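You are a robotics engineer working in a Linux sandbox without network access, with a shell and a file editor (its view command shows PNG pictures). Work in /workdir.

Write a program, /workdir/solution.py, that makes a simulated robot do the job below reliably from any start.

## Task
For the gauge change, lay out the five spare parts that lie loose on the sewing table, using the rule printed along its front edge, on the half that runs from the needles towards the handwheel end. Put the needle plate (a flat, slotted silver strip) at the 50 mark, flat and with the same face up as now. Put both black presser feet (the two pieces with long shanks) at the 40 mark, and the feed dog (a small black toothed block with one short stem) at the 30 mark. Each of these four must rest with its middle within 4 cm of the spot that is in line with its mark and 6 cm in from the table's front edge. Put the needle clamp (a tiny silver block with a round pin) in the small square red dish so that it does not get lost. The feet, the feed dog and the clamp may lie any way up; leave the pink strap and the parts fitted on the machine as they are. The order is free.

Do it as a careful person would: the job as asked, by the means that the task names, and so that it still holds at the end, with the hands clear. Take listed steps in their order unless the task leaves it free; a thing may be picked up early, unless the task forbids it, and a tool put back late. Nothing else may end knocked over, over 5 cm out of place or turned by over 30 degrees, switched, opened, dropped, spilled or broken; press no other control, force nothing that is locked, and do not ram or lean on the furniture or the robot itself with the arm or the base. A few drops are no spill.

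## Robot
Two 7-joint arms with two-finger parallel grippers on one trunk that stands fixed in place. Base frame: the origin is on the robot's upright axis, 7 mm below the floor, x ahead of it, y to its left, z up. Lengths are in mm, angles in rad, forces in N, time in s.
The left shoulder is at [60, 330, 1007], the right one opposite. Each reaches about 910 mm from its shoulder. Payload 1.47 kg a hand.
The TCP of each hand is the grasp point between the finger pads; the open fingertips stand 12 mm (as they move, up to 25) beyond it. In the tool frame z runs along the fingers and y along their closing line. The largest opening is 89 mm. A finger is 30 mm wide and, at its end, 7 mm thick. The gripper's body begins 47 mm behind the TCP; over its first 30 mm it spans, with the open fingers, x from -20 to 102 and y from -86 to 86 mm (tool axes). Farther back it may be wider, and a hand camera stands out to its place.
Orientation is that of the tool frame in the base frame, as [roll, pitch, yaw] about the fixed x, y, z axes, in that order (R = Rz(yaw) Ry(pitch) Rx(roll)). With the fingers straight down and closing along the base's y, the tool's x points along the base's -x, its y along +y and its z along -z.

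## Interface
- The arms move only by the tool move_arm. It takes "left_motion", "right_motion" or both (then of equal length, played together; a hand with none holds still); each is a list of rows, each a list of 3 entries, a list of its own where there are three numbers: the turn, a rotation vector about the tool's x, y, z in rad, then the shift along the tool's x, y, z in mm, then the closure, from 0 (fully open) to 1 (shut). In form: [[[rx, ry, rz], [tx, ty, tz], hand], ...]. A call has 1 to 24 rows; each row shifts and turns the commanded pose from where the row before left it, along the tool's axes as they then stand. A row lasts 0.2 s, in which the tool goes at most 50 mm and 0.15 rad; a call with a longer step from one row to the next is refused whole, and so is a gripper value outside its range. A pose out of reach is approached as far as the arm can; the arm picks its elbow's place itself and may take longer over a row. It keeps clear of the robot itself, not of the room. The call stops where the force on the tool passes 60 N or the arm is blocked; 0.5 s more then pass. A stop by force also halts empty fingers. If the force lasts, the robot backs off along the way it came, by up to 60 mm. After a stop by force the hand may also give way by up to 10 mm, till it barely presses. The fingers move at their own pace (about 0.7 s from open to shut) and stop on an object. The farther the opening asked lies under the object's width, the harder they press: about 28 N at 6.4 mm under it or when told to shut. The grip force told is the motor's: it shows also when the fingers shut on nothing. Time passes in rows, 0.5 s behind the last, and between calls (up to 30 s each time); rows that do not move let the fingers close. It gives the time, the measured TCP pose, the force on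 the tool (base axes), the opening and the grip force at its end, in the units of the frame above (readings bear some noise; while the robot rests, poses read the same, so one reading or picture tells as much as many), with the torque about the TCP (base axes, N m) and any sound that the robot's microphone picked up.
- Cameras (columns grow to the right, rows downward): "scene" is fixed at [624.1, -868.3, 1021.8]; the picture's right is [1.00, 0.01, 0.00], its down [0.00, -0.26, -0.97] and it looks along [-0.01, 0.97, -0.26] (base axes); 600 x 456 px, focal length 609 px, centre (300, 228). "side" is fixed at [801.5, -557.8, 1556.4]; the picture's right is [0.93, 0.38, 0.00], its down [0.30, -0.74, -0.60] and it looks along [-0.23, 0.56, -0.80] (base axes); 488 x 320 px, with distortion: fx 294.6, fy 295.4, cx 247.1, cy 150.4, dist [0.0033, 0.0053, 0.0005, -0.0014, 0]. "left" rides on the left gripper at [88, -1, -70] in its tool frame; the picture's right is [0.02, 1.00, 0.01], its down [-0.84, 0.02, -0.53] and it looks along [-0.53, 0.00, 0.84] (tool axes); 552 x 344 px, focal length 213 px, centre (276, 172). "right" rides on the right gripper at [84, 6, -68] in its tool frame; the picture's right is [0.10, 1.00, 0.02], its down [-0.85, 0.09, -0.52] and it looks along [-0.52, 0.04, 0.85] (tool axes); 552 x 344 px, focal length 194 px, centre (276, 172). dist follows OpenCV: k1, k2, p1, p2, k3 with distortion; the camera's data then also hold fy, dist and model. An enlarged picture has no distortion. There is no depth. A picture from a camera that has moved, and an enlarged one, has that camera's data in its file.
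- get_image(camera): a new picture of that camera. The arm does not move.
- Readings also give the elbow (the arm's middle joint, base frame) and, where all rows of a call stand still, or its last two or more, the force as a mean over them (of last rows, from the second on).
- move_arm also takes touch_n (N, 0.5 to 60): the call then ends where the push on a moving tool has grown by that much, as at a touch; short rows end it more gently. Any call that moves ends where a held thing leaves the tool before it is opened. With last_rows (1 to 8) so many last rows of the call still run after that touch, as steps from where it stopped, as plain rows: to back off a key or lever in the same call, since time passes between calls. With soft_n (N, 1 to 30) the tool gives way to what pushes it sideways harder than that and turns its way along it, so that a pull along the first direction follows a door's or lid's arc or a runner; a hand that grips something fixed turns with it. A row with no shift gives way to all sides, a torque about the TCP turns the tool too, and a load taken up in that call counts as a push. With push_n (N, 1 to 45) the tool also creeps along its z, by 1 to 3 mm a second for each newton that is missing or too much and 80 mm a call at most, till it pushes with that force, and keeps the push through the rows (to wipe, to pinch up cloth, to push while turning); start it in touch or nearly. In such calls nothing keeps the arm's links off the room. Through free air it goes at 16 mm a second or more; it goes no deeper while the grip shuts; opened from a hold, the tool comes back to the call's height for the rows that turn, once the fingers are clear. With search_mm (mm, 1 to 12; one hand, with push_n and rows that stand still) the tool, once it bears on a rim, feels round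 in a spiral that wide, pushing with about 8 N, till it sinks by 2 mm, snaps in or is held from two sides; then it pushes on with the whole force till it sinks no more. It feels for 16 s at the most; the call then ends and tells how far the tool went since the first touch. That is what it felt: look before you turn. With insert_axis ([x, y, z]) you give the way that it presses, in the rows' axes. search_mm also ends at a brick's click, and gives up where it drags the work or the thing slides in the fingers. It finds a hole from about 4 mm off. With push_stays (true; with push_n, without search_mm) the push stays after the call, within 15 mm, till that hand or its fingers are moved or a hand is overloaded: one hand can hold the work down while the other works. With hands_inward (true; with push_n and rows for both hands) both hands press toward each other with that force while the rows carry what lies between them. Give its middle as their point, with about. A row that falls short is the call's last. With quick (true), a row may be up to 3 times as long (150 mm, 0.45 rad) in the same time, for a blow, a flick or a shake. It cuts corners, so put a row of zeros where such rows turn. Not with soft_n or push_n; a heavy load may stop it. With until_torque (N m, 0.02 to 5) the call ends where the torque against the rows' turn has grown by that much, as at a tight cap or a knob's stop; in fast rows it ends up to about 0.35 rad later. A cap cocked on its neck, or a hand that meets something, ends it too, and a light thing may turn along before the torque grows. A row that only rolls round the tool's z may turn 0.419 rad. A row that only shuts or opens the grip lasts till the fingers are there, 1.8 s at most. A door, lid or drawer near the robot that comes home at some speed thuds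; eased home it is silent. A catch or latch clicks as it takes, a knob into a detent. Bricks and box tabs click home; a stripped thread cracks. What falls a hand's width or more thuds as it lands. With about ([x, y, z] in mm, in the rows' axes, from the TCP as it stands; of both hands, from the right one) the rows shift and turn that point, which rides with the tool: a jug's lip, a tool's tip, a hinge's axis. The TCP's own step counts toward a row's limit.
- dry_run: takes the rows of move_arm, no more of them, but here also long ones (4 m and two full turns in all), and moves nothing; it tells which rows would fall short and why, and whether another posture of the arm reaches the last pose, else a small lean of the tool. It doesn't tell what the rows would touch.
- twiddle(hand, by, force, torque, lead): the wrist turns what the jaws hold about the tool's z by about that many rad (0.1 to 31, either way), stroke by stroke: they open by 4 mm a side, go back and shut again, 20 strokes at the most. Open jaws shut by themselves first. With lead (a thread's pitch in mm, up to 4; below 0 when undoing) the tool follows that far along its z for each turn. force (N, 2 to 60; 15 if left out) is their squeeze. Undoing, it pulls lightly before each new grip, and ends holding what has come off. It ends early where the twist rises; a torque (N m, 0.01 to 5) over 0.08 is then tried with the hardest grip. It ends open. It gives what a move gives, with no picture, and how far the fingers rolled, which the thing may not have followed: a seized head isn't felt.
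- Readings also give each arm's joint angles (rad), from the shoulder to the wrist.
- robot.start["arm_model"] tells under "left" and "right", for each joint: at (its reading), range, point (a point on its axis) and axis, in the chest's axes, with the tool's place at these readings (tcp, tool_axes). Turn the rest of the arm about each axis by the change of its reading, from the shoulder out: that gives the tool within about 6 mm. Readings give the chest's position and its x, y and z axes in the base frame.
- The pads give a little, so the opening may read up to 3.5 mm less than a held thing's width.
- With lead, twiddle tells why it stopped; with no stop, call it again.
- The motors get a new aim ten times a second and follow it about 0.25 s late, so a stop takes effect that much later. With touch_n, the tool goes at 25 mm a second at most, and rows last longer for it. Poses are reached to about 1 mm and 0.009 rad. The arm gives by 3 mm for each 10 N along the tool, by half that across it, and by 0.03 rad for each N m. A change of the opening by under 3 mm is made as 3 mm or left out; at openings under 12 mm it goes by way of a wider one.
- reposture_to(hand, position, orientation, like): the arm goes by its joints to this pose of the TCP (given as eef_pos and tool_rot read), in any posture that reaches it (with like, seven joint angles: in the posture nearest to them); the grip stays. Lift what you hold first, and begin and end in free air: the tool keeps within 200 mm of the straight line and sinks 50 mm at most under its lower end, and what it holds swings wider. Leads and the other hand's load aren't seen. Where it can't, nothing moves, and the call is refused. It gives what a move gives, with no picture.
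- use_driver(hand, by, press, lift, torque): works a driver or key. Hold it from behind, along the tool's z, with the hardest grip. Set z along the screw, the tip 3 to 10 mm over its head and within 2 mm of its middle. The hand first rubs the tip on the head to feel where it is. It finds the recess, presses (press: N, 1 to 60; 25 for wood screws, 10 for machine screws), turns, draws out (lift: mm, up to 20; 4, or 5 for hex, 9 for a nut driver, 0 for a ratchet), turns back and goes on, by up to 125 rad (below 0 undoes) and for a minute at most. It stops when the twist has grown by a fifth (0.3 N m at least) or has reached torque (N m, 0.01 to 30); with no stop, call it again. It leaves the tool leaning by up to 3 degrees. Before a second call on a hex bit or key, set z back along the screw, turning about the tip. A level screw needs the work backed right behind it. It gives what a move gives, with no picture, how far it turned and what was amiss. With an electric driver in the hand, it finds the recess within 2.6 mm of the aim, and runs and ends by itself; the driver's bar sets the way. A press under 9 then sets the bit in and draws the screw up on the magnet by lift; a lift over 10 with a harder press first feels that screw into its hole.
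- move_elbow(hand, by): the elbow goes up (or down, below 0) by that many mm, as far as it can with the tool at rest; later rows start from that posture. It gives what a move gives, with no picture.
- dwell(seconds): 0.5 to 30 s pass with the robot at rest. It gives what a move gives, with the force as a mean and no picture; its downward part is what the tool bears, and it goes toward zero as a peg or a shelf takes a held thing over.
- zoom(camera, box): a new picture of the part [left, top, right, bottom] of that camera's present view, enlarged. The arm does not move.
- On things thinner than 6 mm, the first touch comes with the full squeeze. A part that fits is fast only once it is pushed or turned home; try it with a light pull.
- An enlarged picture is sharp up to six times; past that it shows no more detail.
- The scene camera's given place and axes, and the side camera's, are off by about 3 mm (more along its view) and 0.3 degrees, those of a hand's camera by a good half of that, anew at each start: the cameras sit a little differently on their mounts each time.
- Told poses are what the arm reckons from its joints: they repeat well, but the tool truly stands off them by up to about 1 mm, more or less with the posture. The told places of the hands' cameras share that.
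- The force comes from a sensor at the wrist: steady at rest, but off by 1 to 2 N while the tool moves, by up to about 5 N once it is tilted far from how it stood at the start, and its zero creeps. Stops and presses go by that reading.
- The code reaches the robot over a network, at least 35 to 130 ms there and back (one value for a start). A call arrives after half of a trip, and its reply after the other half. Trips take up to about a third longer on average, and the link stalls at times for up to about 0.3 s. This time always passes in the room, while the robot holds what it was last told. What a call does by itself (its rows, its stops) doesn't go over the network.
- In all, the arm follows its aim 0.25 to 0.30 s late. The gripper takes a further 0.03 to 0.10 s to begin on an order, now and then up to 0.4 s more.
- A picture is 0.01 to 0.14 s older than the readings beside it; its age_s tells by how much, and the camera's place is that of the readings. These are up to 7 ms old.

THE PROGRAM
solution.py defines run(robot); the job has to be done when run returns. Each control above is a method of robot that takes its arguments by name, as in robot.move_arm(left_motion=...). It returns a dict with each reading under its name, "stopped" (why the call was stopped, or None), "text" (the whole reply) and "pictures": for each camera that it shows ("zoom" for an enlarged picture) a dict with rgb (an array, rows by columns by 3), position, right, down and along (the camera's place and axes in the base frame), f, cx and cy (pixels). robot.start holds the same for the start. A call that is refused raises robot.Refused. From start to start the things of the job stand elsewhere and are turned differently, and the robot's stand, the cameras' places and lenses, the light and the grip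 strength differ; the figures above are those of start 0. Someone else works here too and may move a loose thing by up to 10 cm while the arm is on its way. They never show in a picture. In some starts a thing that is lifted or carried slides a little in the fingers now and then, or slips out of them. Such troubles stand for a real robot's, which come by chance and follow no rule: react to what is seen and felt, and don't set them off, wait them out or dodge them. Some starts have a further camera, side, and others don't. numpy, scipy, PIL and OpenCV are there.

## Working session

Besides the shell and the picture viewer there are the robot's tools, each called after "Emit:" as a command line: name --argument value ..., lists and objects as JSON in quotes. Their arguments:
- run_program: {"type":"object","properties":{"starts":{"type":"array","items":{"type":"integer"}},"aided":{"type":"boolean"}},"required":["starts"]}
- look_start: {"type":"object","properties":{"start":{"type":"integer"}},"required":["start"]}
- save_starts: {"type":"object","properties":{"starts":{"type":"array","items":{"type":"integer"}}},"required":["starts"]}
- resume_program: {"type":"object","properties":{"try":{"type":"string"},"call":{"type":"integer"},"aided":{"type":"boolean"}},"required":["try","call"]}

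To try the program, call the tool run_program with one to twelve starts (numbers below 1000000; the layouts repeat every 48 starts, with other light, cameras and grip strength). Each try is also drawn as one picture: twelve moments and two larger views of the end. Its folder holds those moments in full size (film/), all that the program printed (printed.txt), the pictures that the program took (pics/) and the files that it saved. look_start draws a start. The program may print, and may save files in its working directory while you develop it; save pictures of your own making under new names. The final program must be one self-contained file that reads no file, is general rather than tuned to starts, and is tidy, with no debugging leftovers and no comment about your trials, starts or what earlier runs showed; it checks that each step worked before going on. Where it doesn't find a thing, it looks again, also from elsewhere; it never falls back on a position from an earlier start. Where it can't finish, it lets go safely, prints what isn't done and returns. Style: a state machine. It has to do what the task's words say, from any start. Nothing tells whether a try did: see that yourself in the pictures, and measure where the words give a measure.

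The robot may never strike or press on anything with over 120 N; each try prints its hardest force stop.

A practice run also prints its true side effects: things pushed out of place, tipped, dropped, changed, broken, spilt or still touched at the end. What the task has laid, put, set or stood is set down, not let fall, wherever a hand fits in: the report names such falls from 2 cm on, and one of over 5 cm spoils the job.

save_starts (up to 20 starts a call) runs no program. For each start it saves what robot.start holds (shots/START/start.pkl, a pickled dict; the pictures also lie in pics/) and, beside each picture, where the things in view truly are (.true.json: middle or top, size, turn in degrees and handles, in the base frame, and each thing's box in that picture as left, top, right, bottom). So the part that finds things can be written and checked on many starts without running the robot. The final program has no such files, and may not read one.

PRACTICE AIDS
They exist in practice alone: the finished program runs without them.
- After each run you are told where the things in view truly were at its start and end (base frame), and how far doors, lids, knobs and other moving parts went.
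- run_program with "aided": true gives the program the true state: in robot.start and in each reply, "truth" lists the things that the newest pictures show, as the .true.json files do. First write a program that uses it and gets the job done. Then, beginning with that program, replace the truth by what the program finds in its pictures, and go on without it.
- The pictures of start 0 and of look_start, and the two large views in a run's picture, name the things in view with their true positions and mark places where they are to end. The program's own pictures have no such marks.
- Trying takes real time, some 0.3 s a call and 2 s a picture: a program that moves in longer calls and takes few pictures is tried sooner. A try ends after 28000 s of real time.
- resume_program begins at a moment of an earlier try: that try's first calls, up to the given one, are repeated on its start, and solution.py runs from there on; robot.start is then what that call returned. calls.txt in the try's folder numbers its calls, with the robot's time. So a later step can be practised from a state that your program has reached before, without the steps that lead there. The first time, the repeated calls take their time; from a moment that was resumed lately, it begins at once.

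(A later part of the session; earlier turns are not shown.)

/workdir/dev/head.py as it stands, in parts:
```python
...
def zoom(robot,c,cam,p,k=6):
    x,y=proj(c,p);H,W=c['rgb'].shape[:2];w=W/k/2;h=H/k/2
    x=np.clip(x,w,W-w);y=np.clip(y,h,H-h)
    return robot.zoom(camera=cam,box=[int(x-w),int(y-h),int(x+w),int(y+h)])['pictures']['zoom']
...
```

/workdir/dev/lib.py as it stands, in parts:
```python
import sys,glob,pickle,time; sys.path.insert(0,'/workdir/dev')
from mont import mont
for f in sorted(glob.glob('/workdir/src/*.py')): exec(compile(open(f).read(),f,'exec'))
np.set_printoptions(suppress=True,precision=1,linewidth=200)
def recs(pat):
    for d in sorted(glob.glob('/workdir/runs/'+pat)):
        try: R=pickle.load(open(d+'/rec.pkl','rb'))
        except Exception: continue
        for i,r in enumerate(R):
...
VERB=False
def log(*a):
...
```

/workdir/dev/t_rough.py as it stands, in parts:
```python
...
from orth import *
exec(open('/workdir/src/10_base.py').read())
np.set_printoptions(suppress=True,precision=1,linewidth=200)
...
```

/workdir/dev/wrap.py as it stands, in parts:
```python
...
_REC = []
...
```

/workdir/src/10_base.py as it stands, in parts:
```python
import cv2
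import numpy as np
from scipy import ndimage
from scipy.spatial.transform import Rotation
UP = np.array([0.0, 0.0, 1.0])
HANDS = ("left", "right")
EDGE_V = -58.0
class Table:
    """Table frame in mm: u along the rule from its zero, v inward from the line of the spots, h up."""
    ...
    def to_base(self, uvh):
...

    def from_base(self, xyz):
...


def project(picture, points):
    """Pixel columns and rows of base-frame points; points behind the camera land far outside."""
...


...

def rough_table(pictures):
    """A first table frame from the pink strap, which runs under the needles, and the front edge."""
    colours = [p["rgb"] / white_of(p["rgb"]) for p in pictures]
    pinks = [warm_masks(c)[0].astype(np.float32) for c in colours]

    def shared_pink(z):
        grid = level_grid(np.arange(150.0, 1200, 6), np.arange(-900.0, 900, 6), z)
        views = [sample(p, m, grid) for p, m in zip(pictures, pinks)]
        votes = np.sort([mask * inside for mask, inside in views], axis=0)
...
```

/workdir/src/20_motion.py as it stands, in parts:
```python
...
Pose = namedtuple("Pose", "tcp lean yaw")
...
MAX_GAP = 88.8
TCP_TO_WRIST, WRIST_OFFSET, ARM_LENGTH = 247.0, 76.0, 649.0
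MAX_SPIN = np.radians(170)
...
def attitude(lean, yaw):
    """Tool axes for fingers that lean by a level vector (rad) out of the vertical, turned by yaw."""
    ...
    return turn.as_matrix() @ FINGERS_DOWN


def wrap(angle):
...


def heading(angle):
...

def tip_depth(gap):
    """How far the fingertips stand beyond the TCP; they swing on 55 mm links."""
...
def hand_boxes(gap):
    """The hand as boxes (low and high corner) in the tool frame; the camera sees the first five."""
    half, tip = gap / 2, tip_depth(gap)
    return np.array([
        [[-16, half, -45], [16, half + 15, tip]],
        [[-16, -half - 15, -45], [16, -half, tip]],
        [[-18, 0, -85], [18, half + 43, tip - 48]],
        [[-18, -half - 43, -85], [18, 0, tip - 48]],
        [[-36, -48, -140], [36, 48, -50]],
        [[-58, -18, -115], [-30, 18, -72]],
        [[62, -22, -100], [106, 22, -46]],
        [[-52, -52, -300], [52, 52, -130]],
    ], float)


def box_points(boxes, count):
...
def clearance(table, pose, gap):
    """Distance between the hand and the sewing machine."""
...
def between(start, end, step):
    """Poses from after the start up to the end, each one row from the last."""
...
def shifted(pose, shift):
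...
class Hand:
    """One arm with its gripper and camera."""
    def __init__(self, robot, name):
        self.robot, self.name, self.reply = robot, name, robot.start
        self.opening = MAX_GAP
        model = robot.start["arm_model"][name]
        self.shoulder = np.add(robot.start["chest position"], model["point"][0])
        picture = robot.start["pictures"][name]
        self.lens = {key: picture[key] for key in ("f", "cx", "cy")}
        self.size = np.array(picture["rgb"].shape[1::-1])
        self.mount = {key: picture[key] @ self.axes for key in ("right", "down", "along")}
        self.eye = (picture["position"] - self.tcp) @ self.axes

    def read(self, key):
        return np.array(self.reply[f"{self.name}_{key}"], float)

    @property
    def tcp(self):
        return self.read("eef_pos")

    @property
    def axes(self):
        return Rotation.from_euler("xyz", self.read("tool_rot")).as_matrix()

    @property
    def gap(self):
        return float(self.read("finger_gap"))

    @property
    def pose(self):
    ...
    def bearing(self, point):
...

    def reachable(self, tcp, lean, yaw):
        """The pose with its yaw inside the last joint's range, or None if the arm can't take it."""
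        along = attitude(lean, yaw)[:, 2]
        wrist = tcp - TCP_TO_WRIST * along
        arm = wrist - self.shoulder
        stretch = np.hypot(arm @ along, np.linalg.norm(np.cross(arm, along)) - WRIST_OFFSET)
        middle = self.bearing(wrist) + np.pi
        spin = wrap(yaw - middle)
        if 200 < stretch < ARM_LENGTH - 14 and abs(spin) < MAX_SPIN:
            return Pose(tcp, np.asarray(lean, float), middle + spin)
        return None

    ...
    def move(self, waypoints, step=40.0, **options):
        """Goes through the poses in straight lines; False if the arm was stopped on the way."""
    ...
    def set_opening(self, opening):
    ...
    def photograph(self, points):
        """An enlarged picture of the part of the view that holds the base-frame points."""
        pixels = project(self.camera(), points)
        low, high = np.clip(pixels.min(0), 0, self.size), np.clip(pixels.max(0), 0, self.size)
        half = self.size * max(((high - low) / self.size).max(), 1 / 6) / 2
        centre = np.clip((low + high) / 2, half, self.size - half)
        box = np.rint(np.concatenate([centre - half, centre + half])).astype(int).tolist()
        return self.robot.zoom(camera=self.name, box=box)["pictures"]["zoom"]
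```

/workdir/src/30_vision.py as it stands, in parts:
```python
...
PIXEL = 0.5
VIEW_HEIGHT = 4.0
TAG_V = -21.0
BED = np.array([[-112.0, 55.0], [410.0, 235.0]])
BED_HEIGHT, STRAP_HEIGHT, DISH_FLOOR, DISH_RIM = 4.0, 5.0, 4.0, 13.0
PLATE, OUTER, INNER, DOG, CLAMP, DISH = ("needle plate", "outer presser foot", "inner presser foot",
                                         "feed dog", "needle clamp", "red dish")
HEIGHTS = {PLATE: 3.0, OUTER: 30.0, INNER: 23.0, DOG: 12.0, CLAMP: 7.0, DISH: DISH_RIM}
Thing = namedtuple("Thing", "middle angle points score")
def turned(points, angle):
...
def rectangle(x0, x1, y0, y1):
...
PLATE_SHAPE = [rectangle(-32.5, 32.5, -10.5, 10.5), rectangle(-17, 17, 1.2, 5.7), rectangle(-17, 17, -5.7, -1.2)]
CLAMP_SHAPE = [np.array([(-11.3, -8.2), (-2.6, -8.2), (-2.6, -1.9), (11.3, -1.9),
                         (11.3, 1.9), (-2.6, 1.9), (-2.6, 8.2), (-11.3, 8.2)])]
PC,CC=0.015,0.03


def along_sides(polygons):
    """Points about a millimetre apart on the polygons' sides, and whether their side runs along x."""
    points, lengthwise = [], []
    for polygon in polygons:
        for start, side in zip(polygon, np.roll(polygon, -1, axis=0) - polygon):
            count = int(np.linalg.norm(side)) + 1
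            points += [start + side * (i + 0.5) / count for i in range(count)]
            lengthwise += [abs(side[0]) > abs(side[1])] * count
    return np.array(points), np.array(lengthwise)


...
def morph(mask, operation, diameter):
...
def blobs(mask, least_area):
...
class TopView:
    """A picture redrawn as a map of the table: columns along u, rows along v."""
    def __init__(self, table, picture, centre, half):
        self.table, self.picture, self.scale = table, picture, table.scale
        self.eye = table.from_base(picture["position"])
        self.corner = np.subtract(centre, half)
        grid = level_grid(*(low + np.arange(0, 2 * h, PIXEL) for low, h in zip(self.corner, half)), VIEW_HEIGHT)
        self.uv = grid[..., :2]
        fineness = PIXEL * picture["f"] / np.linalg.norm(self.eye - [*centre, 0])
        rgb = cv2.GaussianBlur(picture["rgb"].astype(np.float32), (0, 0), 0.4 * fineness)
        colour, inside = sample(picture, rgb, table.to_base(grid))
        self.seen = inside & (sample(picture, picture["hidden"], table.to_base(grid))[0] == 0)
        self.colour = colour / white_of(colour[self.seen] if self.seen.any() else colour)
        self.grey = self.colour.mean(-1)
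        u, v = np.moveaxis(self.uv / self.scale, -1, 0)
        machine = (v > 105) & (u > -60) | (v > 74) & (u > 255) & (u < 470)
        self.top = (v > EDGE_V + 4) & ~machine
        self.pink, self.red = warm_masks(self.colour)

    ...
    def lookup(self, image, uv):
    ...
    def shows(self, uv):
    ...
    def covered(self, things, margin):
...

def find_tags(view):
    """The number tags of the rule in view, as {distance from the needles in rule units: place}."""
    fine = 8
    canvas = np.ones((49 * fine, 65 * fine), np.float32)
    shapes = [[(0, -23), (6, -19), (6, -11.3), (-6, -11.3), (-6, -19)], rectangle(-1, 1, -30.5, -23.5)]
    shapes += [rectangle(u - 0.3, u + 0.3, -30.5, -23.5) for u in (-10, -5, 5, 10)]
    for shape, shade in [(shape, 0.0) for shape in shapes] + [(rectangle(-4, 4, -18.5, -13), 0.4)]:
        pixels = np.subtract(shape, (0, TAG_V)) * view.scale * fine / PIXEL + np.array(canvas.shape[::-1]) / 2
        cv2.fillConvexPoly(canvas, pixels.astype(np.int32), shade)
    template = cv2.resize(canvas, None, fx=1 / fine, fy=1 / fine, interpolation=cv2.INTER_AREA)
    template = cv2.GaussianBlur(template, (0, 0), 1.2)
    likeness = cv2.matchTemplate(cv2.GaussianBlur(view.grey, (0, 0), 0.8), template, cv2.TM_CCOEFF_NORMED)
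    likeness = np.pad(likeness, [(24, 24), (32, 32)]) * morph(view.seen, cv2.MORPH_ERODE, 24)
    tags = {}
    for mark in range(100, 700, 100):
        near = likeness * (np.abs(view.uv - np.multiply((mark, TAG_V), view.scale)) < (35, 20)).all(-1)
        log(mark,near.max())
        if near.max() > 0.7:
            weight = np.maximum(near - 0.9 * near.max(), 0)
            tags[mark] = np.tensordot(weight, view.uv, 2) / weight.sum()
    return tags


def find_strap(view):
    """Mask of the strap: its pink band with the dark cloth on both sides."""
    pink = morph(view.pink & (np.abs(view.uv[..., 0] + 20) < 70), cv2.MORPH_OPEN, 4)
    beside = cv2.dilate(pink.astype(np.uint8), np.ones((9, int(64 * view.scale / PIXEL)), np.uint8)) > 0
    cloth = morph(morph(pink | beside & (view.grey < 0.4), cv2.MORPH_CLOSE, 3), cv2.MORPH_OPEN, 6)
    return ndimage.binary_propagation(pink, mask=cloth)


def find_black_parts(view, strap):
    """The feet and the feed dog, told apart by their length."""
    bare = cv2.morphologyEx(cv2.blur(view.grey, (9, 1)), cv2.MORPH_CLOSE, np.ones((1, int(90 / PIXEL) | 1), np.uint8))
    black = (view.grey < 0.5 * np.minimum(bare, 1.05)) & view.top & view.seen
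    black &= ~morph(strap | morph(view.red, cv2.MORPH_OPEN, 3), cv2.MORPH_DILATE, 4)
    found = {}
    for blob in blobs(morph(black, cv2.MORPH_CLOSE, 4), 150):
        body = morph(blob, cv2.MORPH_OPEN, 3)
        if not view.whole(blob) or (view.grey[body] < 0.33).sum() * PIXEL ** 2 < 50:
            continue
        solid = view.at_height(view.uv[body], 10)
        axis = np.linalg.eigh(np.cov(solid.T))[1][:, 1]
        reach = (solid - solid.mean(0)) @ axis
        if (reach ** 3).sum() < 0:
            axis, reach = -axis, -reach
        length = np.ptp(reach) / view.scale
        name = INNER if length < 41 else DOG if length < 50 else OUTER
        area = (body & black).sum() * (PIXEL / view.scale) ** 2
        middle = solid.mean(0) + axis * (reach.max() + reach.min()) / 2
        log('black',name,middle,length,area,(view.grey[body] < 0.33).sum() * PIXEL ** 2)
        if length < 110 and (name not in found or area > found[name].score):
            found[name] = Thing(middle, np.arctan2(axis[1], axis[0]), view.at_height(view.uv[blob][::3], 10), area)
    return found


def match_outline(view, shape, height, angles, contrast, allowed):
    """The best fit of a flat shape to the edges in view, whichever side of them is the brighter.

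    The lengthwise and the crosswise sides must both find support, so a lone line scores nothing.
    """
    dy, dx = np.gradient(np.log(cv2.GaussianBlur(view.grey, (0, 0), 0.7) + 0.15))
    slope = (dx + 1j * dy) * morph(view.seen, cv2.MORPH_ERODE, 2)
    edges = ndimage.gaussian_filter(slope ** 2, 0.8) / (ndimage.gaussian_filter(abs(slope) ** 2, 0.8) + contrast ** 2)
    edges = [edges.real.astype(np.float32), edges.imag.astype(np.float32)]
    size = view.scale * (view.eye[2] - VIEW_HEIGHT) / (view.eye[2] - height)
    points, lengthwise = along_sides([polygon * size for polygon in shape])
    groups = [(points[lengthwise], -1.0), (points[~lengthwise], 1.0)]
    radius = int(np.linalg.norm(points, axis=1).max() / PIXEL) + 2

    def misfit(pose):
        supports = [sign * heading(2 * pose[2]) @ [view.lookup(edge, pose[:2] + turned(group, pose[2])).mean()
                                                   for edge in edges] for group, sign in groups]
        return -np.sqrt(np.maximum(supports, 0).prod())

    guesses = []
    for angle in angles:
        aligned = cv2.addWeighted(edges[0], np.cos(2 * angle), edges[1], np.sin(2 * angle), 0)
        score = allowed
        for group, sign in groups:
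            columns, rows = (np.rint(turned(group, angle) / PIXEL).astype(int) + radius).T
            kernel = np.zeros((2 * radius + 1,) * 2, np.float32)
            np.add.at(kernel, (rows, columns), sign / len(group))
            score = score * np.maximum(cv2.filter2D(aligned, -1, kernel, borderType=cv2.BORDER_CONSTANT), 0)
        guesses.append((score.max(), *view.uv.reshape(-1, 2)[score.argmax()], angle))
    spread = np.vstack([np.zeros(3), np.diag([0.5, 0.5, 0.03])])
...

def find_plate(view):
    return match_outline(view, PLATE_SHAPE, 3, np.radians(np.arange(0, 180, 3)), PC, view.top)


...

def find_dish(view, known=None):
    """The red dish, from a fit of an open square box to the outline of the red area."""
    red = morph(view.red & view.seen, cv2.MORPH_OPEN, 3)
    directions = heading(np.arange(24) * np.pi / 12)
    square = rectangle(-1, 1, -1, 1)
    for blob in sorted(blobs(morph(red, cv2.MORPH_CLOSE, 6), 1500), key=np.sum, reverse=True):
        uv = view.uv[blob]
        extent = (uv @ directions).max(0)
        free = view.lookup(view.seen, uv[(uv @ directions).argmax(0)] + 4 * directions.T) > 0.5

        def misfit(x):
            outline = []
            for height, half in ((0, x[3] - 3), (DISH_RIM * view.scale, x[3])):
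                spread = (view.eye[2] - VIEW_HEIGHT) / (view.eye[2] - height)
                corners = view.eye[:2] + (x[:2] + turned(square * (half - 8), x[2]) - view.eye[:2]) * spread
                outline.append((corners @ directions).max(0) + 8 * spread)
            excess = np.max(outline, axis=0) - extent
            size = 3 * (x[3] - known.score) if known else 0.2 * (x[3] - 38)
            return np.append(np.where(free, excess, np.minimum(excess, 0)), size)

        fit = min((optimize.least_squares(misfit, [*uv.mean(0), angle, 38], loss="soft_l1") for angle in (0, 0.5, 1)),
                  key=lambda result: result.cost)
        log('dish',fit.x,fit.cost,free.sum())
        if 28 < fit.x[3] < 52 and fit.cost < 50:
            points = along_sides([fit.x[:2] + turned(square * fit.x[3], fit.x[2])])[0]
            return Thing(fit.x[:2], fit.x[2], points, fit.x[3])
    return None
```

```bash
cd /workdir; python3 - <<'E'
s=open('/workdir/src/30_vision.py').read()
i=s.index("def find_tags");j=s.index("def find_strap")
s=s[:i]+'''def find_tags(view):
    """The rule's number tags in view, as {nominal distance from the needles: place on the map}."""
    fine, half = 8, np.array([16, 23])
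    canvas = np.ones((2 * half[::-1] + 1) * fine, np.float32)
    ink = [[(0, -23), (6, -19), (6, -11.3), (-6, -11.3), (-6, -19)], rectangle(-1, 1, -30.5, -23.5),
           rectangle(-5.3, -4.7, -30.5, -23.5), rectangle(4.7, 5.3, -30.5, -23.5)]
    digits = rectangle(-4, 4, -18.5, -13)
    for shape, shade in [(shape, 0.0) for shape in ink] + [(digits, 0.4)]:
        pixels = (np.subtract(shape, (0, TAG_V)) * view.scale / PIXEL + half + 0.5) * fine
        cv2.fillConvexPoly(canvas, pixels.astype(np.int32), shade)
    template = cv2.resize(canvas, None, fx=1 / fine, fy=1 / fine, interpolation=cv2.INTER_AREA)
    likeness = cv2.matchTemplate(cv2.GaussianBlur(view.grey, (0, 0), 1.3), cv2.GaussianBlur(template, (0, 0), 1.5),
                                 cv2.TM_CCOEFF_NORMED)
    likeness = np.pad(likeness, half[::-1, None]) * morph(view.seen, cv2.MORPH_ERODE, 22)
    tags = {}
    for mark in TAGS:
        near = likeness * (np.abs(view.uv - np.multiply((mark, TAG_V), view.scale)) < (35, 20)).all(-1)
        if near.max() > 0.75:
            weight = np.maximum(near - 0.9 * near.max(), 0)
            tags[mark] = np.tensordot(weight, view.uv, 2) / weight.sum()
    return tags


'''+s[j:]
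s=s.replace("TAG_V = -21.0","TAGS, TAG_V = range(100, 700, 100), -21.0").replace("\nPC,CC=0.015,0.03","")
s=s.replace('''def find_black_parts(view, strap):
    """The feet and the feed dog, told apart by their length."""
''','''def find_black(view, strap):
    """Mask of black things; whatever runs on along the table, like the bed's joint, is left out."""
''').replace('''    found = {}
    for blob in blobs(morph(black''','''    return black


def find_black_parts(view, black):
    """The feet and the feed dog, told apart by their length."""
    found = {}
    for blob in blobs(morph(black''')
s=s.replace("def match_outline(view, shape, height, angles, contrast, allowed):","def match_outline(view, name, allowed, ignored, angles=None):")
s=s.replace('''    dy, dx = np.gradient(np.log(cv2.GaussianBlur(view.grey, (0, 0), 0.7) + 0.15))
    slope = (dx + 1j * dy) * morph(view.seen, cv2.MORPH_ERODE, 2)''','''    shape, height, contrast, every_angle = OUTLINES[name]
    dy, dx = np.gradient(np.log(cv2.GaussianBlur(view.grey, (0, 0), 0.7) + 0.15))
    slope = (dx + 1j * dy) * morph(view.seen & ~ignored, cv2.MORPH_ERODE, 3)''')
s=s.replace("    for angle in angles:\n        aligned","    for angle in every_angle if angles is None else angles:\n        aligned")
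i=s.index("def find_plate");j=s.index("def find_dish")
s=s[:i]+'''def find_things(view):
    """All things of the job that lie wholly in view, and the strap's points."""
    strap = find_strap(view)
    black = find_black(view, strap)
    found = find_black_parts(view, black)
    ignored = ndimage.binary_propagation(morph(black & (view.grey < 0.3), cv2.MORPH_OPEN, 4), mask=black)
    ignored |= view.covered(found.values(), 1)
    plate = match_outline(view, PLATE, view.top, ignored)
    if plate.score > 0.55 and view.shows(plate.points):
        found[PLATE] = plate
    if plate.score > 0.5:
        ignored |= view.covered([plate], 1)
    trust = view.top * np.where(view.bed, 0.8, 1.0)
    clamp = match_outline(view, CLAMP, trust ** 2, ignored)
    log('scores', plate.score, plate.middle, clamp.score, clamp.middle)
    if clamp.score * view.lookup(trust, clamp.middle[None])[0] > 0.43 and view.shows(clamp.points):
        found[CLAMP] = clamp
    dish = find_dish(view)
    if dish and view.shows(dish.points):
        found[DISH] = dish
        inside = morph(view.covered([dish], 0), cv2.MORPH_ERODE, 8)
        metal = blobs(morph(inside & ~view.red & ~view.pink, cv2.MORPH_CLOSE, 2), 40)
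        log('metal', [m.sum() * PIXEL ** 2 for m in metal])
        if metal:
            points = view.uv[max(metal, key=np.sum)]
            found[CLAMP] = Thing(points.mean(0), 0.0, points, 1.0)
    return found, view.uv[strap & view.top]


'''+s[j:]
s=s.replace("\n\ndef along_sides",'''OUTLINES = {PLATE: (PLATE_SHAPE, 3.0, 0.01, np.radians(np.arange(0, 180, 3))),
            CLAMP: (CLAMP_SHAPE, 4.5, 0.02, np.radians(np.arange(0, 360, 6)))}


def along_sides''',1).replace("8.2)])]\nOUT","8.2)])]\nOUT")
s=s.replace("        self.pink, self.red =","        self.bed = ((self.uv > BED[0] * self.scale) & (self.uv < BED[1] * self.scale)).all(-1)\n        self.pink, self.red =")
s+='''

def still_there(view, name, thing):
    """Whether a slanting view shows the thing where it was last seen from above."""
    if name in OUTLINES:
        near = np.linalg.norm(view.uv - thing.middle, axis=-1) < 4
        fit = match_outline(view, name, near, ~view.seen, thing.angle + np.array([-0.05, 0.0, 0.05]))
        log('still', name, fit.score, fit.middle - thing.middle, np.degrees(fit.angle - thing.angle))
        return fit.score > (0.45 if name == PLATE else 0.25)
    height = HEIGHTS[name] / 2
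    uv = view.eye[:2] + (thing.points - view.eye[:2]) * (view.eye[2] - VIEW_HEIGHT) / (view.eye[2] - height)
    share = view.lookup(view.grey < 0.5, uv).mean()
    log('still', name, share)
    return share > 0.55
'''
open('/workdir/src/30_vision.py','w').write(s)

s=open('/workdir/src/20_motion.py').read()
s=s.replace('''        return self.robot.zoom(camera=self.name, box=box)["pictures"]["zoom"]
''','''        picture = dict(self.robot.zoom(camera=self.name, box=box)["pictures"]["zoom"])
        picture["position"] = picture["position"] + self.axes @ self.eye_error
        picture["hidden"] = np.zeros(picture["rgb"].shape[:2], np.uint8)
        for part in box_points(hand_boxes(self.gap)[:5], 2):
            corners = np.clip(project(picture, self.tcp + part @ self.axes.T), -2e4, 2e4)
            cv2.fillConvexPoly(picture["hidden"], cv2.convexHull(corners.astype(np.int32)), 1)
        return picture
''').replace('''        self.eye = (picture["position"] - self.tcp) @ self.axes
''','''        self.eye = (picture["position"] - self.tcp) @ self.axes
        self.eye_error = np.zeros(3)
''').replace("[[62, -22, -100], [106, 22, -46]]","[[62, -24, -102], [110, 24, -52]]")
open('/workdir/src/20_motion.py','w').write(s)
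E
cat > src/40_plan.py <<'E'


MARKS = {PLATE: 500, OUTER: 400, INNER: 400, DOG: 300}
HOVER = 42.0
Obstacle = namedtuple("Obstacle", "sides height")
Grip = namedtuple("Grip", "cost hand pose angle width opening floor")
Plan = namedtuple("Plan", "grip route place floor landed")


def obstacle(points, height):
    return Obstacle(spatial.ConvexHull(points, qhull_options="QJ").equations, height)


def distances(block, points):
    """Level distance of points from an obstacle's outline, negative inside it."""
    return (np.atleast_2d(points)[:, :2] @ block.sides[:, :2].T + block.sides[:, 2]).max(1)


def room(obstacles, points):
    """The least distance of the points from the obstacles that stand higher than they do."""
    return min(distances(block, points[points[:, 2] < block.height - 0.1]).min(initial=99) for block in obstacles)


def low_points(gap):
    """Points on the fingers' ends and under the camera, in the tool frame."""
    half, tip = gap / 2, tip_depth(gap)
    finger = [(x, half + y, tip - max(abs(x) - 11, 0)) for x in (-15, -11, -5, 0, 5, 11, 15) for y in (0, 7)]
    finger += [(x, half + 12, tip - 7) for x in (-7, 7)] + [(x, half + 14, tip - 20) for x in (-15, 0, 15)]
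    camera = [(x, y, -52) for x in (70, 110) for y in (-24, 0, 24)]
    return np.vstack([finger, np.multiply(finger, (1, -1, 1)), camera])


def on_table(table, pose, points):
    return table.from_base(pose.tcp + points @ attitude(pose.lean, pose.yaw).T)


def view_pose(table, hand, spot, height, twist=0.0):
    """A pose with the camera as nearly above the spot as can be, and how far it falls short."""
    target = table.to_base([*spot, 0])
    outward = heading(hand.bearing(target))
    yaw = table.yaw + np.pi + twist
    for short in range(0, 260, 20):
        for back, tilt in itertools.product((table.axes[1], np.append(outward, 0)), (20, 28, 36, 44)):
            eye, lean = target + height * UP - short * back, np.radians(tilt) * outward
            axes = attitude(lean, yaw)
            pose = hand.reachable(eye - axes @ hand.eye, lean, yaw)
            sight = (target - eye) @ axes
            in_view = sight @ hand.mount["down"] > -0.42 * sight @ hand.mount["along"]
            if pose and in_view and clearance(table, pose, MAX_GAP) > 15:
                return pose, short
    return None, np.inf


def safe_route(table, start, end, gap):
    """Waypoints to the end pose that draw back from the machine as far as is needed."""
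    least = min(15, clearance(table, start, gap) - 1, clearance(table, end, gap) - 1)
    for back in (0, 30, 60, 100, 150):
        away = -back * table.axes[1]
        route = [start, shifted(start, away), shifted(end, away), end] if back else [start, end]
        poses = [pose for a, b in zip(route, route[1:]) for pose in between(a, b, 15)]
        if min(clearance(table, pose, gap) for pose in poses) >= least:
            break
    return route[1:]


def pinches(name, thing):
    """Ways to pinch a thing: cost, direction of the closing line, point between the pads, width."""
    if name == PLATE:
        turns = {90: 0.0, 0: 2.0}
    elif name == CLAMP:
        turns = {90: 0.0, 65: 1.5, -65: 1.5, **{turn: abs(turn) / 10 for turn in range(-20, 21, 5)}}
    else:
        turns = {0: 8.0, **{90 + turn: abs(turn) / 6 for turn in range(-24, 25, 6)}}
    for turn, cost in turns.items():
        angle = thing.angle + np.radians(turn)
        across, along = turned(thing.points, -angle).T
        if name in OUTLINES:
            faces = along[across < across.min() + 0.7], along[across > across.max() - 0.7]
            anchor = (max(face.min() for face in faces) + min(face.max() for face in faces)) / 2
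        else:
            anchor = along.mean()
        across = across[abs(along - anchor) < 25]
        yield cost, angle, turned([(across.min() + across.max()) / 2, anchor], angle), np.ptp(across)


def grips(table, hands, name, thing, floor, obstacles, failed):
    """All grips that an arm can take without touching anything else, the best first."""
    found = []
    for cost, angle, point, width in pinches(name, thing):
        cost += sum(1.5 * np.cos(angle - other) ** 20 for other in failed)
        for flip, tilt in itertools.product((0, np.pi), np.radians(np.arange(-32, 33, 4))):
            yaw, side = angle + table.yaw + flip, 1 if tilt >= 0 else -1
            lean = tilt * heading(yaw)
            # A leaning finger meets the table with one rounded corner, which must stay close to a thin part.
            lead = min(11, 0.3 * HEIGHTS[name] / (np.tan(abs(tilt)) + 1e-6))
            corner = table.to_base([*point, floor + 4]) - side * lead * np.append(heading(yaw), 0)
            tcp = corner - attitude(lean, yaw) @ (11 * side, 0, tip_depth(min(width, MAX_GAP)) - 4)
            for hand in hands:
                pose = hand.reachable(tcp, lean, yaw)
                if not pose or not hand.reachable(tcp + HOVER * UP, lean, yaw) or width > MAX_GAP - 4:
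                    continue
                margins = [margin for margin in (2, 3, 4, 6) if width + 2 * margin <= MAX_GAP]
                play, margin = max((min(m, room(obstacles, on_table(table, pose, low_points(width + 2 * m)))), m)
                                   for m in margins)
                opening = width + 2 * margin
                clear = min(clearance(table, shifted(pose, h * UP), opening) for h in (0, HOVER))
                if clear > 4:
                    tight = 0.6 * max(4 - play, 0) + 2 * max(1.5 - play, 0) + 0.15 * max(14 - clear, 0)
                    total = cost + tight + abs(tilt) * (8 if name == PLATE else 4)
                    found.append(Grip(total, hand, pose, angle, width, opening, floor))
    return sorted(found, key=lambda grip: grip.cost)


def carry_route(table, grip, start, place, load, obstacles):
    """Poses that carry the load low over the table and over what is in the way; None if there are none."""
    body = np.vstack([load, low_points(grip.width)])
    inward = [on_table(table, pose, load)[:, 1].mean() for pose in (start, place)]
    for lane in (np.inf, 20, -5):
        lanes = [shifted(pose, min(lane - v, 0) * table.axes[1]) for pose, v in zip((start, place), inward)]
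        corners = [start, place] if lane == np.inf else [start, *lanes, place]
        poses = [start] + [pose for a, b in zip(corners, corners[1:]) for pose in between(a, b, 15)]
        lifts = []
        for pose in poses:
            points = on_table(table, pose, body)
            lifts.append(max([8.0] + [block.height + 4 - points[distances(block, points) < 2, 2].min(initial=99)
                                      for block in obstacles]))
        poses = [shifted(pose, lift * UP) for pose, lift in zip(poses, ndimage.maximum_filter1d(lifts, 5))]
        if all(grip.hand.reachable(*pose, slack=True) and clearance(table, pose, grip.opening) > 4 for pose in poses):
            return poses
    return None


def plan_move(table, grip, thing, draw, spots, floor, obstacles, extra_leans):
    """Carries a grip on to the first of the spots where the hand can set the thing down; or None."""
    load = table.to_base(np.column_stack([thing.points, np.full(len(thing.points), grip.floor)]))
    axes = attitude(grip.pose.lean, grip.pose.yaw)
    load = (load[spatial.ConvexHull(thing.points).vertices] - grip.pose.tcp) @ axes
    middle = (table.to_base([*thing.middle, grip.floor]) - grip.pose.tcp) @ axes
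    body = np.vstack([load, low_points(min(grip.width + RELEASE, MAX_GAP))])
    turns = np.radians(sorted(range(-150, 151, 10), key=abs))
    for extra, spot, turn in itertools.product(extra_leans, spots, turns):
        target, yaw = table.to_base([*spot, floor]), grip.pose.yaw + turn
        lean = turned(grip.pose.lean, turn) + extra * heading(grip.hand.bearing(target))
        place = grip.hand.reachable(target - attitude(lean, yaw) @ middle, lean, yaw)
        if not place or abs(place.yaw - yaw) > 1 or not grip.hand.reachable(place.tcp + HOVER * UP, lean, yaw):
            continue
        points = on_table(table, place, body)
        if room(obstacles, points) < 3 or points[-6:, 2].min() < 10:
            continue
        if min(clearance(table, shifted(place, h * UP), grip.opening) for h in (0, HOVER)) < 8:
            continue
        route = carry_route(table, grip, shifted(grip.pose, draw), place, load, obstacles)
        if route:
            landed = Thing(np.array(spot), thing.angle + turn, spot + turned(thing.points - thing.middle, turn), 0.0)
            return Plan(grip, route, place, floor, landed)
    return None


RELEASE = 7.0
E
python3 - <<'E'
s=open('/workdir/src/20_motion.py').read()
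s=s.replace("def reachable(self, tcp, lean, yaw):","def reachable(self, tcp, lean, yaw, slack=False):").replace("if 200 < stretch < ARM_LENGTH - 14 and abs(spin) < MAX_SPIN:","if 200 < stretch < ARM_LENGTH - (6 if slack else 14) and abs(spin) < MAX_SPIN + 0.05 * slack:")
open('/workdir/src/20_motion.py','w').write(s)
s=open('/workdir/src/10_base.py').read()
s=s.replace("import cv2","import itertools\n\nimport cv2",1).replace("from scipy import ndimage","from scipy import ndimage, spatial")
open('/workdir/src/10_base.py','w').write(s)
E
cat > src/50_job.py <<'E'


ORDER = (PLATE, OUTER, INNER, DOG, CLAMP)
MAX_TRIES = 7
TOLERANCE = 31.0
PAIR_AREA = 860.0
WIDE, CLOSE = (140, 85), (80, 58)


class GiveUp(Exception):
    """The job can't go on."""


class Job:
    """The state machine. Each state is a method that returns the next state."""

    def __init__(self, robot):
        self.robot = robot
        self.hands = [Hand(robot, name) for name in HANDS]
        self.hand = None
        self.table = None
        self.level = None
        self.things = {}
        self.last_seen = {}
        self.strap = {}
        self.tries = dict.fromkeys(ORDER, 0)
        self.failed = {name: [] for name in ORDER}
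        self.part = self.plan = None
        self.verified = False

    def run(self):
        state = self.find_table
        try:
            while state:
                log('STATE', state.__name__, self.part)
                state = state()
        except (GiveUp, self.robot.Refused) as trouble:
            print(f"Stopped: {trouble}")
            log('STOPPED', trouble)
            self.let_go()
        left = [name for name in ORDER if not self.in_place(name)]
        print("Not done: " + ", ".join(left) if left else "All five parts are laid out.")

    # States

    def find_table(self):
        pictures = [self.robot.start["pictures"][name] for name in ("scene", *HANDS)]
        for turn in (0.6, 0.6, 0.6, None):
            self.table = rough_table(pictures)
            if self.table:
                for hand in self.hands:
                    self.park(hand)
                return self.read_rule
            if turn is None:
                raise GiveUp("the sewing table isn't in sight")
            for hand in self.hands:
                pose = shifted(hand.pose, (-30, 0, 30))
                hand.move([pose._replace(yaw=pose.yaw + (turn if hand.name == "left" else -turn))])
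            pictures = [self.robot.get_image(camera=name)["pictures"][name] for name in ("scene", *HANDS)]

    def read_rule(self):
        """Fits the table frame, and each hand camera's true place, to the rule's tags seen from two sides."""
        sightings = []
        for twists in ((-0.9, 0.9), (0.5, -0.5)):
            for hand in self.hands:
                spots = [np.multiply((mark, TAG_V), self.table.scale) for mark in (150, 250, 350, 450, 550)]
                spots.sort(key=lambda spot: np.linalg.norm(self.table.to_base([*spot, 0]) - hand.shoulder))
                for spot, twist in zip(spots, twists):
                    pose, _ = view_pose(self.table, hand, spot, 200, twist)
                    if pose:
                        self.use(hand)
                        self.travel(hand, pose)
                        view = self.view(spot, (170, 35))
                        for mark, uv in find_tags(view).items():
                            told = view.picture["position"] - hand.axes @ hand.eye_error
                            ray = self.table.to_base([*uv, VIEW_HEIGHT]) - view.picture["position"]
                            sightings.append((mark, self.hands.index(hand), hand.axes, told, ray))
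            if len(sightings) >= 7 and len({sighting[0] for sighting in sightings}) >= 3:
                table, errors, misfit = fit_rule(self.table, sightings)
                log('rule', [(s[0], s[1]) for s in sightings], errors, misfit, table.origin, np.degrees(table.yaw), '%.4f' % table.scale)
                if misfit < 1.5:
                    self.table = table
                    for hand, error in zip(self.hands, errors):
                        hand.eye_error = error
                    return self.survey
        raise GiveUp("the rule can't be read")

    def survey(self):
        for u in (400, 150):
            self.look((u * self.table.scale, 12), WIDE)
        return self.choose

    def choose(self):
        for name in ORDER:
            if not self.in_place(name) and self.tries[name] < MAX_TRIES:
                self.part = name
                self.tries[name] += 1
                return self.inspect
        return self.withdraw if self.verified else self.verify

    def inspect(self):
        if self.part == CLAMP and not self.locate(DISH) or not self.locate(self.part):
            self.tries[self.part] += 2
            return self.choose
        return self.choose if self.in_place(self.part) else self.make_plan

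    def make_plan(self):
        thing = self.things[self.part]
        obstacles = self.obstacles(self.part)
        options = grips(self.table, self.hands, self.part, thing, self.floor_at(thing.middle), obstacles,
                        self.failed[self.part])
        best = None
        for detour, (spots, floor) in ((0, self.destination()), (6, (self.handover_spots(), 0.0))):
            for grip in options:
                if best and grip.cost + detour >= best[0]:
                    break
                plan = self.plan_with(grip, spots, floor, obstacles)
                if plan:
                    best = grip.cost + detour, plan
        if not best:
            log('NOPLAN', len(options))
            self.tries[self.part] += 2
            return self.choose
        self.plan = best[1]
        g = self.plan.grip
        log('plan', g.hand.name, 'cost', g.cost, best[0], 'turn', np.degrees(g.angle - thing.angle), 'yaw', np.degrees(g.pose.yaw), np.degrees(self.plan.place.yaw), 'lean', np.degrees(g.pose.lean), np.degrees(self.plan.place.lean), 'w', g.width, g.opening, 'to', self.plan.landed.middle, 'lift', max(p.tcp[2] for p in self.plan.route) - g.pose.tcp[2])
        return self.approach

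    def approach(self):
        grip, thing = self.plan.grip, self.things[self.part]
        self.use(grip.hand)
        self.hand.opening = grip.opening
        if not self.travel(self.hand, shifted(grip.pose, HOVER * UP)):
            self.failed[self.part].append(grip.angle)
            return self.choose
        return self.grasp if still_there(self.view(thing.middle, (45, 45)), self.part, thing) else self.choose

    def grasp(self):
        grip, hand = self.plan.grip, self.hand
        self.verified = False
        reach = max(tip_depth(grip.width) - tip_depth(grip.opening), 0)
        height = self.lower(shifted(grip.pose, -reach * UP))
        log('touch', height, self.level)
        expected = 4.5 if self.level is None else self.level + (2.0 if self.part in OUTLINES else 5.0)
        if height < expected + len(self.failed[self.part]):
            rise = reach + (0.2 if self.part in OUTLINES else 1.0)
            if rise > 0.8:
                hand.move([shifted(hand.pose, rise * UP)])
            hand.set_opening(grip.width - 7 if self.part in OUTLINES else 0)
            if hand.holds:
                if grip.floor == 0 and self.level is None:
                    self.level = height
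                return self.carry
        self.failed[self.part].append(grip.angle)
        hand.set_opening(grip.opening)
        self.rise()
        return self.choose

    def carry(self):
        hand, route = self.hand, self.plan.route
        level = (self.level or 0.0) * UP
        lifted = shifted(hand.pose, 7 * UP)
        if hand.move([lifted, shifted(route[0], level)], step=3) and hand.holds:
            if hand.move([shifted(pose, level) for pose in route[1:]], step=20) and hand.holds:
                return self.aim_at_dish if self.plan.floor else self.set_down
        return self.recover

    def aim_at_dish(self):
        """The dish may have been moved since it was seen; follows it with the clamp in hand."""
        dish = self.things[DISH]
        seen = find_dish(self.view(dish.middle, (150, 150)), dish)
        log('aim', seen and seen.middle - dish.middle)
        if seen and np.linalg.norm(seen.middle - dish.middle) < 8:
            return self.set_down
        raise GiveUp('dish moved')

    def set_down(self):
        hand = self.hand
        height = self.lower(self.plan.place)
        log('setdown', height)
        hand.set_opening(max(hand.gap, self.plan.grip.width if self.part in OUTLINES else 0) + RELEASE)
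        self.rise()
        self.last_seen[self.part] = self.plan.landed.middle
        self.last_seen.setdefault(INNER, self.things[OUTER].middle) if self.part == OUTER else None
        del self.things[self.part]
        self.locate(self.part)
        return self.choose

    def recover(self):
        """After a slip or a stop on the way: frees the hand and looks for the part again."""
        self.last_seen[self.part] = on_table(self.table, self.hand.pose, np.array([0, 0, 25.0]))[:2]
        del self.things[self.part]
        self.let_go()
        return self.choose

    def verify(self):
        if DISH in self.last_seen:
            self.look(self.last_seen[DISH], (85, 85))
        self.look((400 * self.table.scale, 5), (150, 65))
        self.verified = True
        return self.choose

    def withdraw(self):
        self.use(None)

    # Looking

    def view(self, centre, half):
        corners = self.table.to_base(np.column_stack([centre + rectangle(-1, 1, -1, 1) * half, np.zeros(4)]))
        picture = self.hand.photograph(corners)
        record(self, picture, centre, half)
        return TopView(self.table, picture, centre, half)

    def look(self, spot, half, height=210, twist=0.0):
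        """Looks down on a patch of the table and brings what is known of it up to date."""
        choices = [(*view_pose(self.table, hand, spot, height, twist), hand) for hand in self.hands]
        pose, _, hand = min(choices, key=lambda choice: choice[1] + 30 * (choice[2] is not self.hand))
        if not pose:
            return {}
        self.use(hand)
        hand.opening = MAX_GAP
        self.travel(hand, pose)
        view = self.view(spot, half)
        found, strap = find_things(view)
        log('found', {n[:8]: np.round(t.middle).tolist() for n, t in found.items()})
        self.things = {name: thing for name, thing in self.things.items()
                       if not view.shows(thing.middle + 1.3 * (thing.points - thing.middle))} | found
        self.last_seen.update({name: thing.middle for name, thing in found.items()})
        bands = strap[:, 1] // 20
        for band in np.unique(bands):
            points = strap[bands == band]
            if len(points) > max(200, 0.5 * len(self.strap.get(band, ()))):
                self.strap[band] = points
        return found

    def locate(self, name):
        """Gets a close view of a thing, searching the table if it isn't where it was last seen."""
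        scale, twist = self.table.scale, 0.35 * (self.tries[self.part] % 3 - 1)
        if name == DISH:
            stations = [((u * scale, v * scale), (210, 150), 300) for u, v in ((-260, 70), (-260, 200), (-480, 90))]
        else:
            spots = [(150, 15), (400, 10), (-60, 15)] + [(-290, 15), (-230, 150)] * (name == CLAMP)
            stations = [((u * scale, v * scale), (160, 90), 220) for u, v in spots]
        if name in self.last_seen:
            stations.sort(key=lambda station: np.linalg.norm(station[0] - self.last_seen[name]))
            stations = [None, (self.last_seen[name], (160, 110), 220)] + stations
        for station in stations:
            if station and name not in self.look(*station, twist):
                continue
            for _ in range(2):
                spot = self.last_seen[name]
                if name not in self.look(spot, (85, 85) if name == DISH or spot[0] < -80 else CLOSE, 200, twist):
                    break
                if np.linalg.norm(self.last_seen[name] - spot) < 15:
                    return True
            if self.in_place(name):
                return True
        return False

    # What is known

    def spot_of(self, name):
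        return np.array([MARKS[name] * self.table.scale, EDGE_V * self.table.scale + 60])

    def in_place(self, name):
        thing = self.things.get(name)
        if name == INNER and not thing and OUTER in self.things and self.things[OUTER].score > PAIR_AREA:
            thing = self.things[OUTER]
        if not thing:
            return False
        if name == CLAMP:
            return DISH in self.things and distances(obstacle(self.things[DISH].points, 0), thing.middle)[0] < -5
        length = np.ptp(thing.points @ heading(thing.angle)) if name in (OUTER, INNER) else 0
        ends = thing.middle + np.outer((-1, 1), heading(thing.angle)) * max(length / 2 - 20, 0)
        return np.linalg.norm(ends - self.spot_of(name), axis=1).max() < TOLERANCE

    def bed(self):
        return obstacle(rectangle(*(BED.T * self.table.scale).ravel()), BED_HEIGHT)

    def floor_at(self, uv):
        on_strap = any(distances(obstacle(points, 0), uv)[0] < 0.5 for points in self.strap.values())
        return BED_HEIGHT * (distances(self.bed(), uv)[0] < 0) + STRAP_HEIGHT * on_strap

    def obstacles(self, moved):
        blocks = [self.bed()] + [obstacle(points, STRAP_HEIGHT + 2) for points in self.strap.values()]
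        for name, thing in self.things.items():
            if name == DISH:
                wall = rectangle(thing.score - 3, thing.score, -thing.score, thing.score)
                blocks += [obstacle(thing.middle + turned(wall, thing.angle + i * np.pi / 2), DISH_RIM + 1)
                           for i in range(4)]
            elif name != moved:
                blocks.append(obstacle(thing.points, HEIGHTS[name] * self.table.scale))
        return blocks

    def destination(self):
        """Spots where the part may end, the best first, and the height of the surface there."""
        offsets = np.array(list(itertools.product(range(-24, 25, 4), range(-16, 17, 8))), float)
        if self.part == CLAMP:
            return [self.things[DISH].middle + offset / 2 for offset in sorted(offsets, key=np.linalg.norm)], DISH_FLOOR
        other = {OUTER: INNER, INNER: OUTER}.get(self.part)
        alone = other and not (other in self.things and self.in_place(other))
        wish = np.array([16.0 if alone else 0.0, 0.0])
        offsets = sorted(offsets[np.linalg.norm(offsets, axis=1) < 26], key=lambda offset: np.linalg.norm(offset - wish))
        return [self.spot_of(self.part) + offset for offset in offsets], 0.0

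    def handover_spots(self):
        """Spots between the two arms where a part can be set down to be gripped anew."""
        spots = [np.array([u, 0.0]) * self.table.scale for u in range(80, 300, 20)]
        spots = [spot for spot in spots if np.linalg.norm(spot - self.things[self.part].middle) > 30]
        return sorted(spots, key=lambda spot: abs(self.table.to_base([*spot, 0])[1]))

    def plan_with(self, grip, spots, floor, obstacles):
        thing = self.things[self.part]
        # The inner foot may lie in the outer one's fork; drawing the outer foot back along its shank frees it.
        nested = self.part == OUTER and INNER not in self.things
        draw = np.append(24 * heading(thing.angle), 6) @ self.table.axes if nested else np.zeros(3)
        extra_leans = (0.0, 0.1, 0.2, 0.3) if self.part == CLAMP else (0.0,)
        return plan_move(self.table, grip, thing, draw, spots, floor, obstacles, extra_leans)

    # Moving

    def travel(self, hand, pose):
        """Moves through free air; True if the hand arrived."""
        if not hand.move(safe_route(self.table, hand.pose, pose, max(hand.gap, hand.opening))):
            raise GiveUp(f"the {hand.name} arm was stopped on its way")
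        for _ in range(2):
            now = hand.pose
            if np.linalg.norm(now.tcp - pose.tcp) < 3 and abs(now.yaw - pose.yaw) + abs(now.lean - pose.lean).sum() < 0.04:
                return True
            log('SHORT', now.tcp - pose.tcp, np.degrees(now.yaw - pose.yaw), np.degrees(now.lean - pose.lean))
            hand.move([pose])
        return False

    def park(self, hand):
        side = np.sign(hand.shoulder[1])
        place = self.table.from_base([340, 480 * side, 0])
        place[1:] = min(place[1], -200), 230
        tcp = self.table.to_base(place)
        self.travel(hand, Pose(tcp, np.zeros(2), hand.bearing(tcp) + np.pi))

    def use(self, hand):
        """Makes a hand the working one; the other waits off the table."""
        if self.hand not in (None, hand):
            self.park(self.hand)
        self.hand = hand

    def lower(self, pose):
        """Sinks through the pose till the hand touches; gives the height above the pose at which it did."""
        hand, level = self.hand, self.level or 0.0
        height = np.inf
        for _ in range(3):
            before = hand.tcp[2] - pose.tcp[2]
            heights = [h for h in level + np.arange(6, -8, -1.2) if h < before]
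            hand.move([shifted(pose, h * UP) for h in heights], step=5, touch_n=2.5)
            height = hand.tcp[2] - pose.tcp[2]
            if height < level + 1.5 or before - height < 1:
                break
        return height

    def rise(self):
        self.hand.move([shifted(self.hand.pose, HOVER * UP)], step=12)

    def let_go(self):
        """Sets down what the hand still holds where it is, and lifts the hand clear."""
        hand = self.hand
        if hand and hand.holds:
            above = on_table(self.table, hand.pose, low_points(hand.gap))[:, 2].min()
            self.lower(shifted(hand.pose, -above * UP))
            hand.set_opening(hand.gap + RELEASE)
        if hand:
            self.rise()


def fit_rule(table, sightings):
    """The table frame and the cameras' mounting errors that best explain the tags, and the misfit in mm."""
    guess = np.array([*table.origin, table.yaw, table.scale, *np.zeros(6)])
    doubt = np.array([15, 15, 10, 0.02, 0.04, *np.full(6, 2.0)])

    def misses(x):
        frame, errors = Table(x[:3], x[3], x[4]), x[5:].reshape(2, 3)
        result = []
        for mark, hand, axes, told, ray in sightings:
            eye = told + axes @ errors[hand]
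            place = frame.from_base(eye + ray * (x[2] - eye[2]) / ray[2])
            result.append(place[:2] - np.multiply((mark, TAG_V), x[4]))
        return np.ravel(result)

    x = optimize.least_squares(lambda x: np.append(misses(x) / 0.4, (x - guess) / doubt), guess,
                               x_scale=doubt, loss="soft_l1", f_scale=2).x
    return Table(x[:3], x[3], x[4]), x[5:].reshape(2, 3), np.percentile(np.abs(misses(x)), 80)


def run(robot):
    Job(robot).run()
E
python3 - <<'E'
s=open('/workdir/src/20_motion.py').read()
s=s.replace('''    @property
    def pose(self):''','''    @property
    def holds(self):
        return self.gap > self.opening + 1.5 and self.read("finger_force") > 5

    @property
    def pose(self):''')
open('/workdir/src/20_motion.py','w').write(s)
E
cat >> dev/wrap.py <<'E'
def record(job, picture, centre, half):
    import sys as _s
    tag = _s._getframe(2).f_code.co_name
    t = job.table
    log('  pic', len(_REC), tag, job.hand.name, np.array(centre, float), half, 'eye', t.from_base(picture['position']))
    _REC.append(dict(tag=tag, pic=picture, uv=np.array(centre, float), half=half, table=(t.origin, t.yaw, t.scale), hand=job.hand.name, part=job.part,
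                     truth=dict(job.robot.truth), things={n: tuple(x) for n, x in job.things.items()}))
E
cat > dev/build.sh <<'E'
cd /workdir; cat src/*.py dev/wrap.py > solution.py; python3 -c "import solution"
E
sh dev/build.sh; python3 - <<'E'
exec(open('/workdir/dev/lib.py').read())
n=0
for r in recs('006*'):
    t=Table(*r['table']);p=r['pic'];p['hidden']=np.zeros(p['rgb'].shape[:2],np.uint8)
    v=TopView(t,p,r['uv'],r['half']);f,s=find_things(v);n+=len(find_tags(v))
    def tr(n):
        d=r['truth'].get('three eighths '+n) or r['truth']['screw dish']; return t.from_base(d.get('centre',d.get('top')))[:2]
    print(r['run'][4:],*[f'{n.split()[-1]}{np.linalg.norm(x.middle-tr(n)):.0f}'+('/%.0f'%np.degrees(x.angle) if n==OUTER else '') for n,x in f.items()],end=' | ')
print(n)
E
```

```text
1:0 | 1:1 dog3 foot12/87 plate2 | 1:2 plate2 | 1:3 foot11/87 | 1:4 dog1 foot14/93 clamp2 | 1:5 clamp1 | 1:6 plate2 | 1:7 dish2 | 13:0 | 13:1 dog4 foot13/87 plate2 | 13:2 plate2 | 13:3 | 13:4 dog2 foot17/93 plate3 clamp3 | 13:5 clamp3 | 13:6 plate3 | 13:7 dish3 | 15:0 | 15:1 dog7 foot12/87 plate1 clamp2 | 15:2 plate1 | 15:3 foot12/87 | 15:4 dog1 foot11/90 clamp0 | 15:5 clamp0 | 15:6 plate4 | 15:7 dish1 | 2:0 | 2:1 dog8 foot16/85 plate5 clamp6 | 2:2 plate5 | 2:3 | 2:4 dog3 foot12/91 clamp2 | 2:5 clamp2 | 2:6 plate1 | 2:7 dish2 | 24:0 | 24:1 dog1 foot9/87 plate1 clamp5 | 24:2 plate1 | 24:3 foot9/87 | 24:4 dog2 foot11/91 plate2 clamp2 | 24:5 clamp1 | 24:6 plate1 | 24:7 dish2 | 28:0 | 28:1 dog4 foot14/86 | 28:2 plate3 | 28:3 | 28:4 dog1 foot15/94 clamp3 | 28:5 clamp3 | 28:6 plate1 | 28:7 | 46
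```

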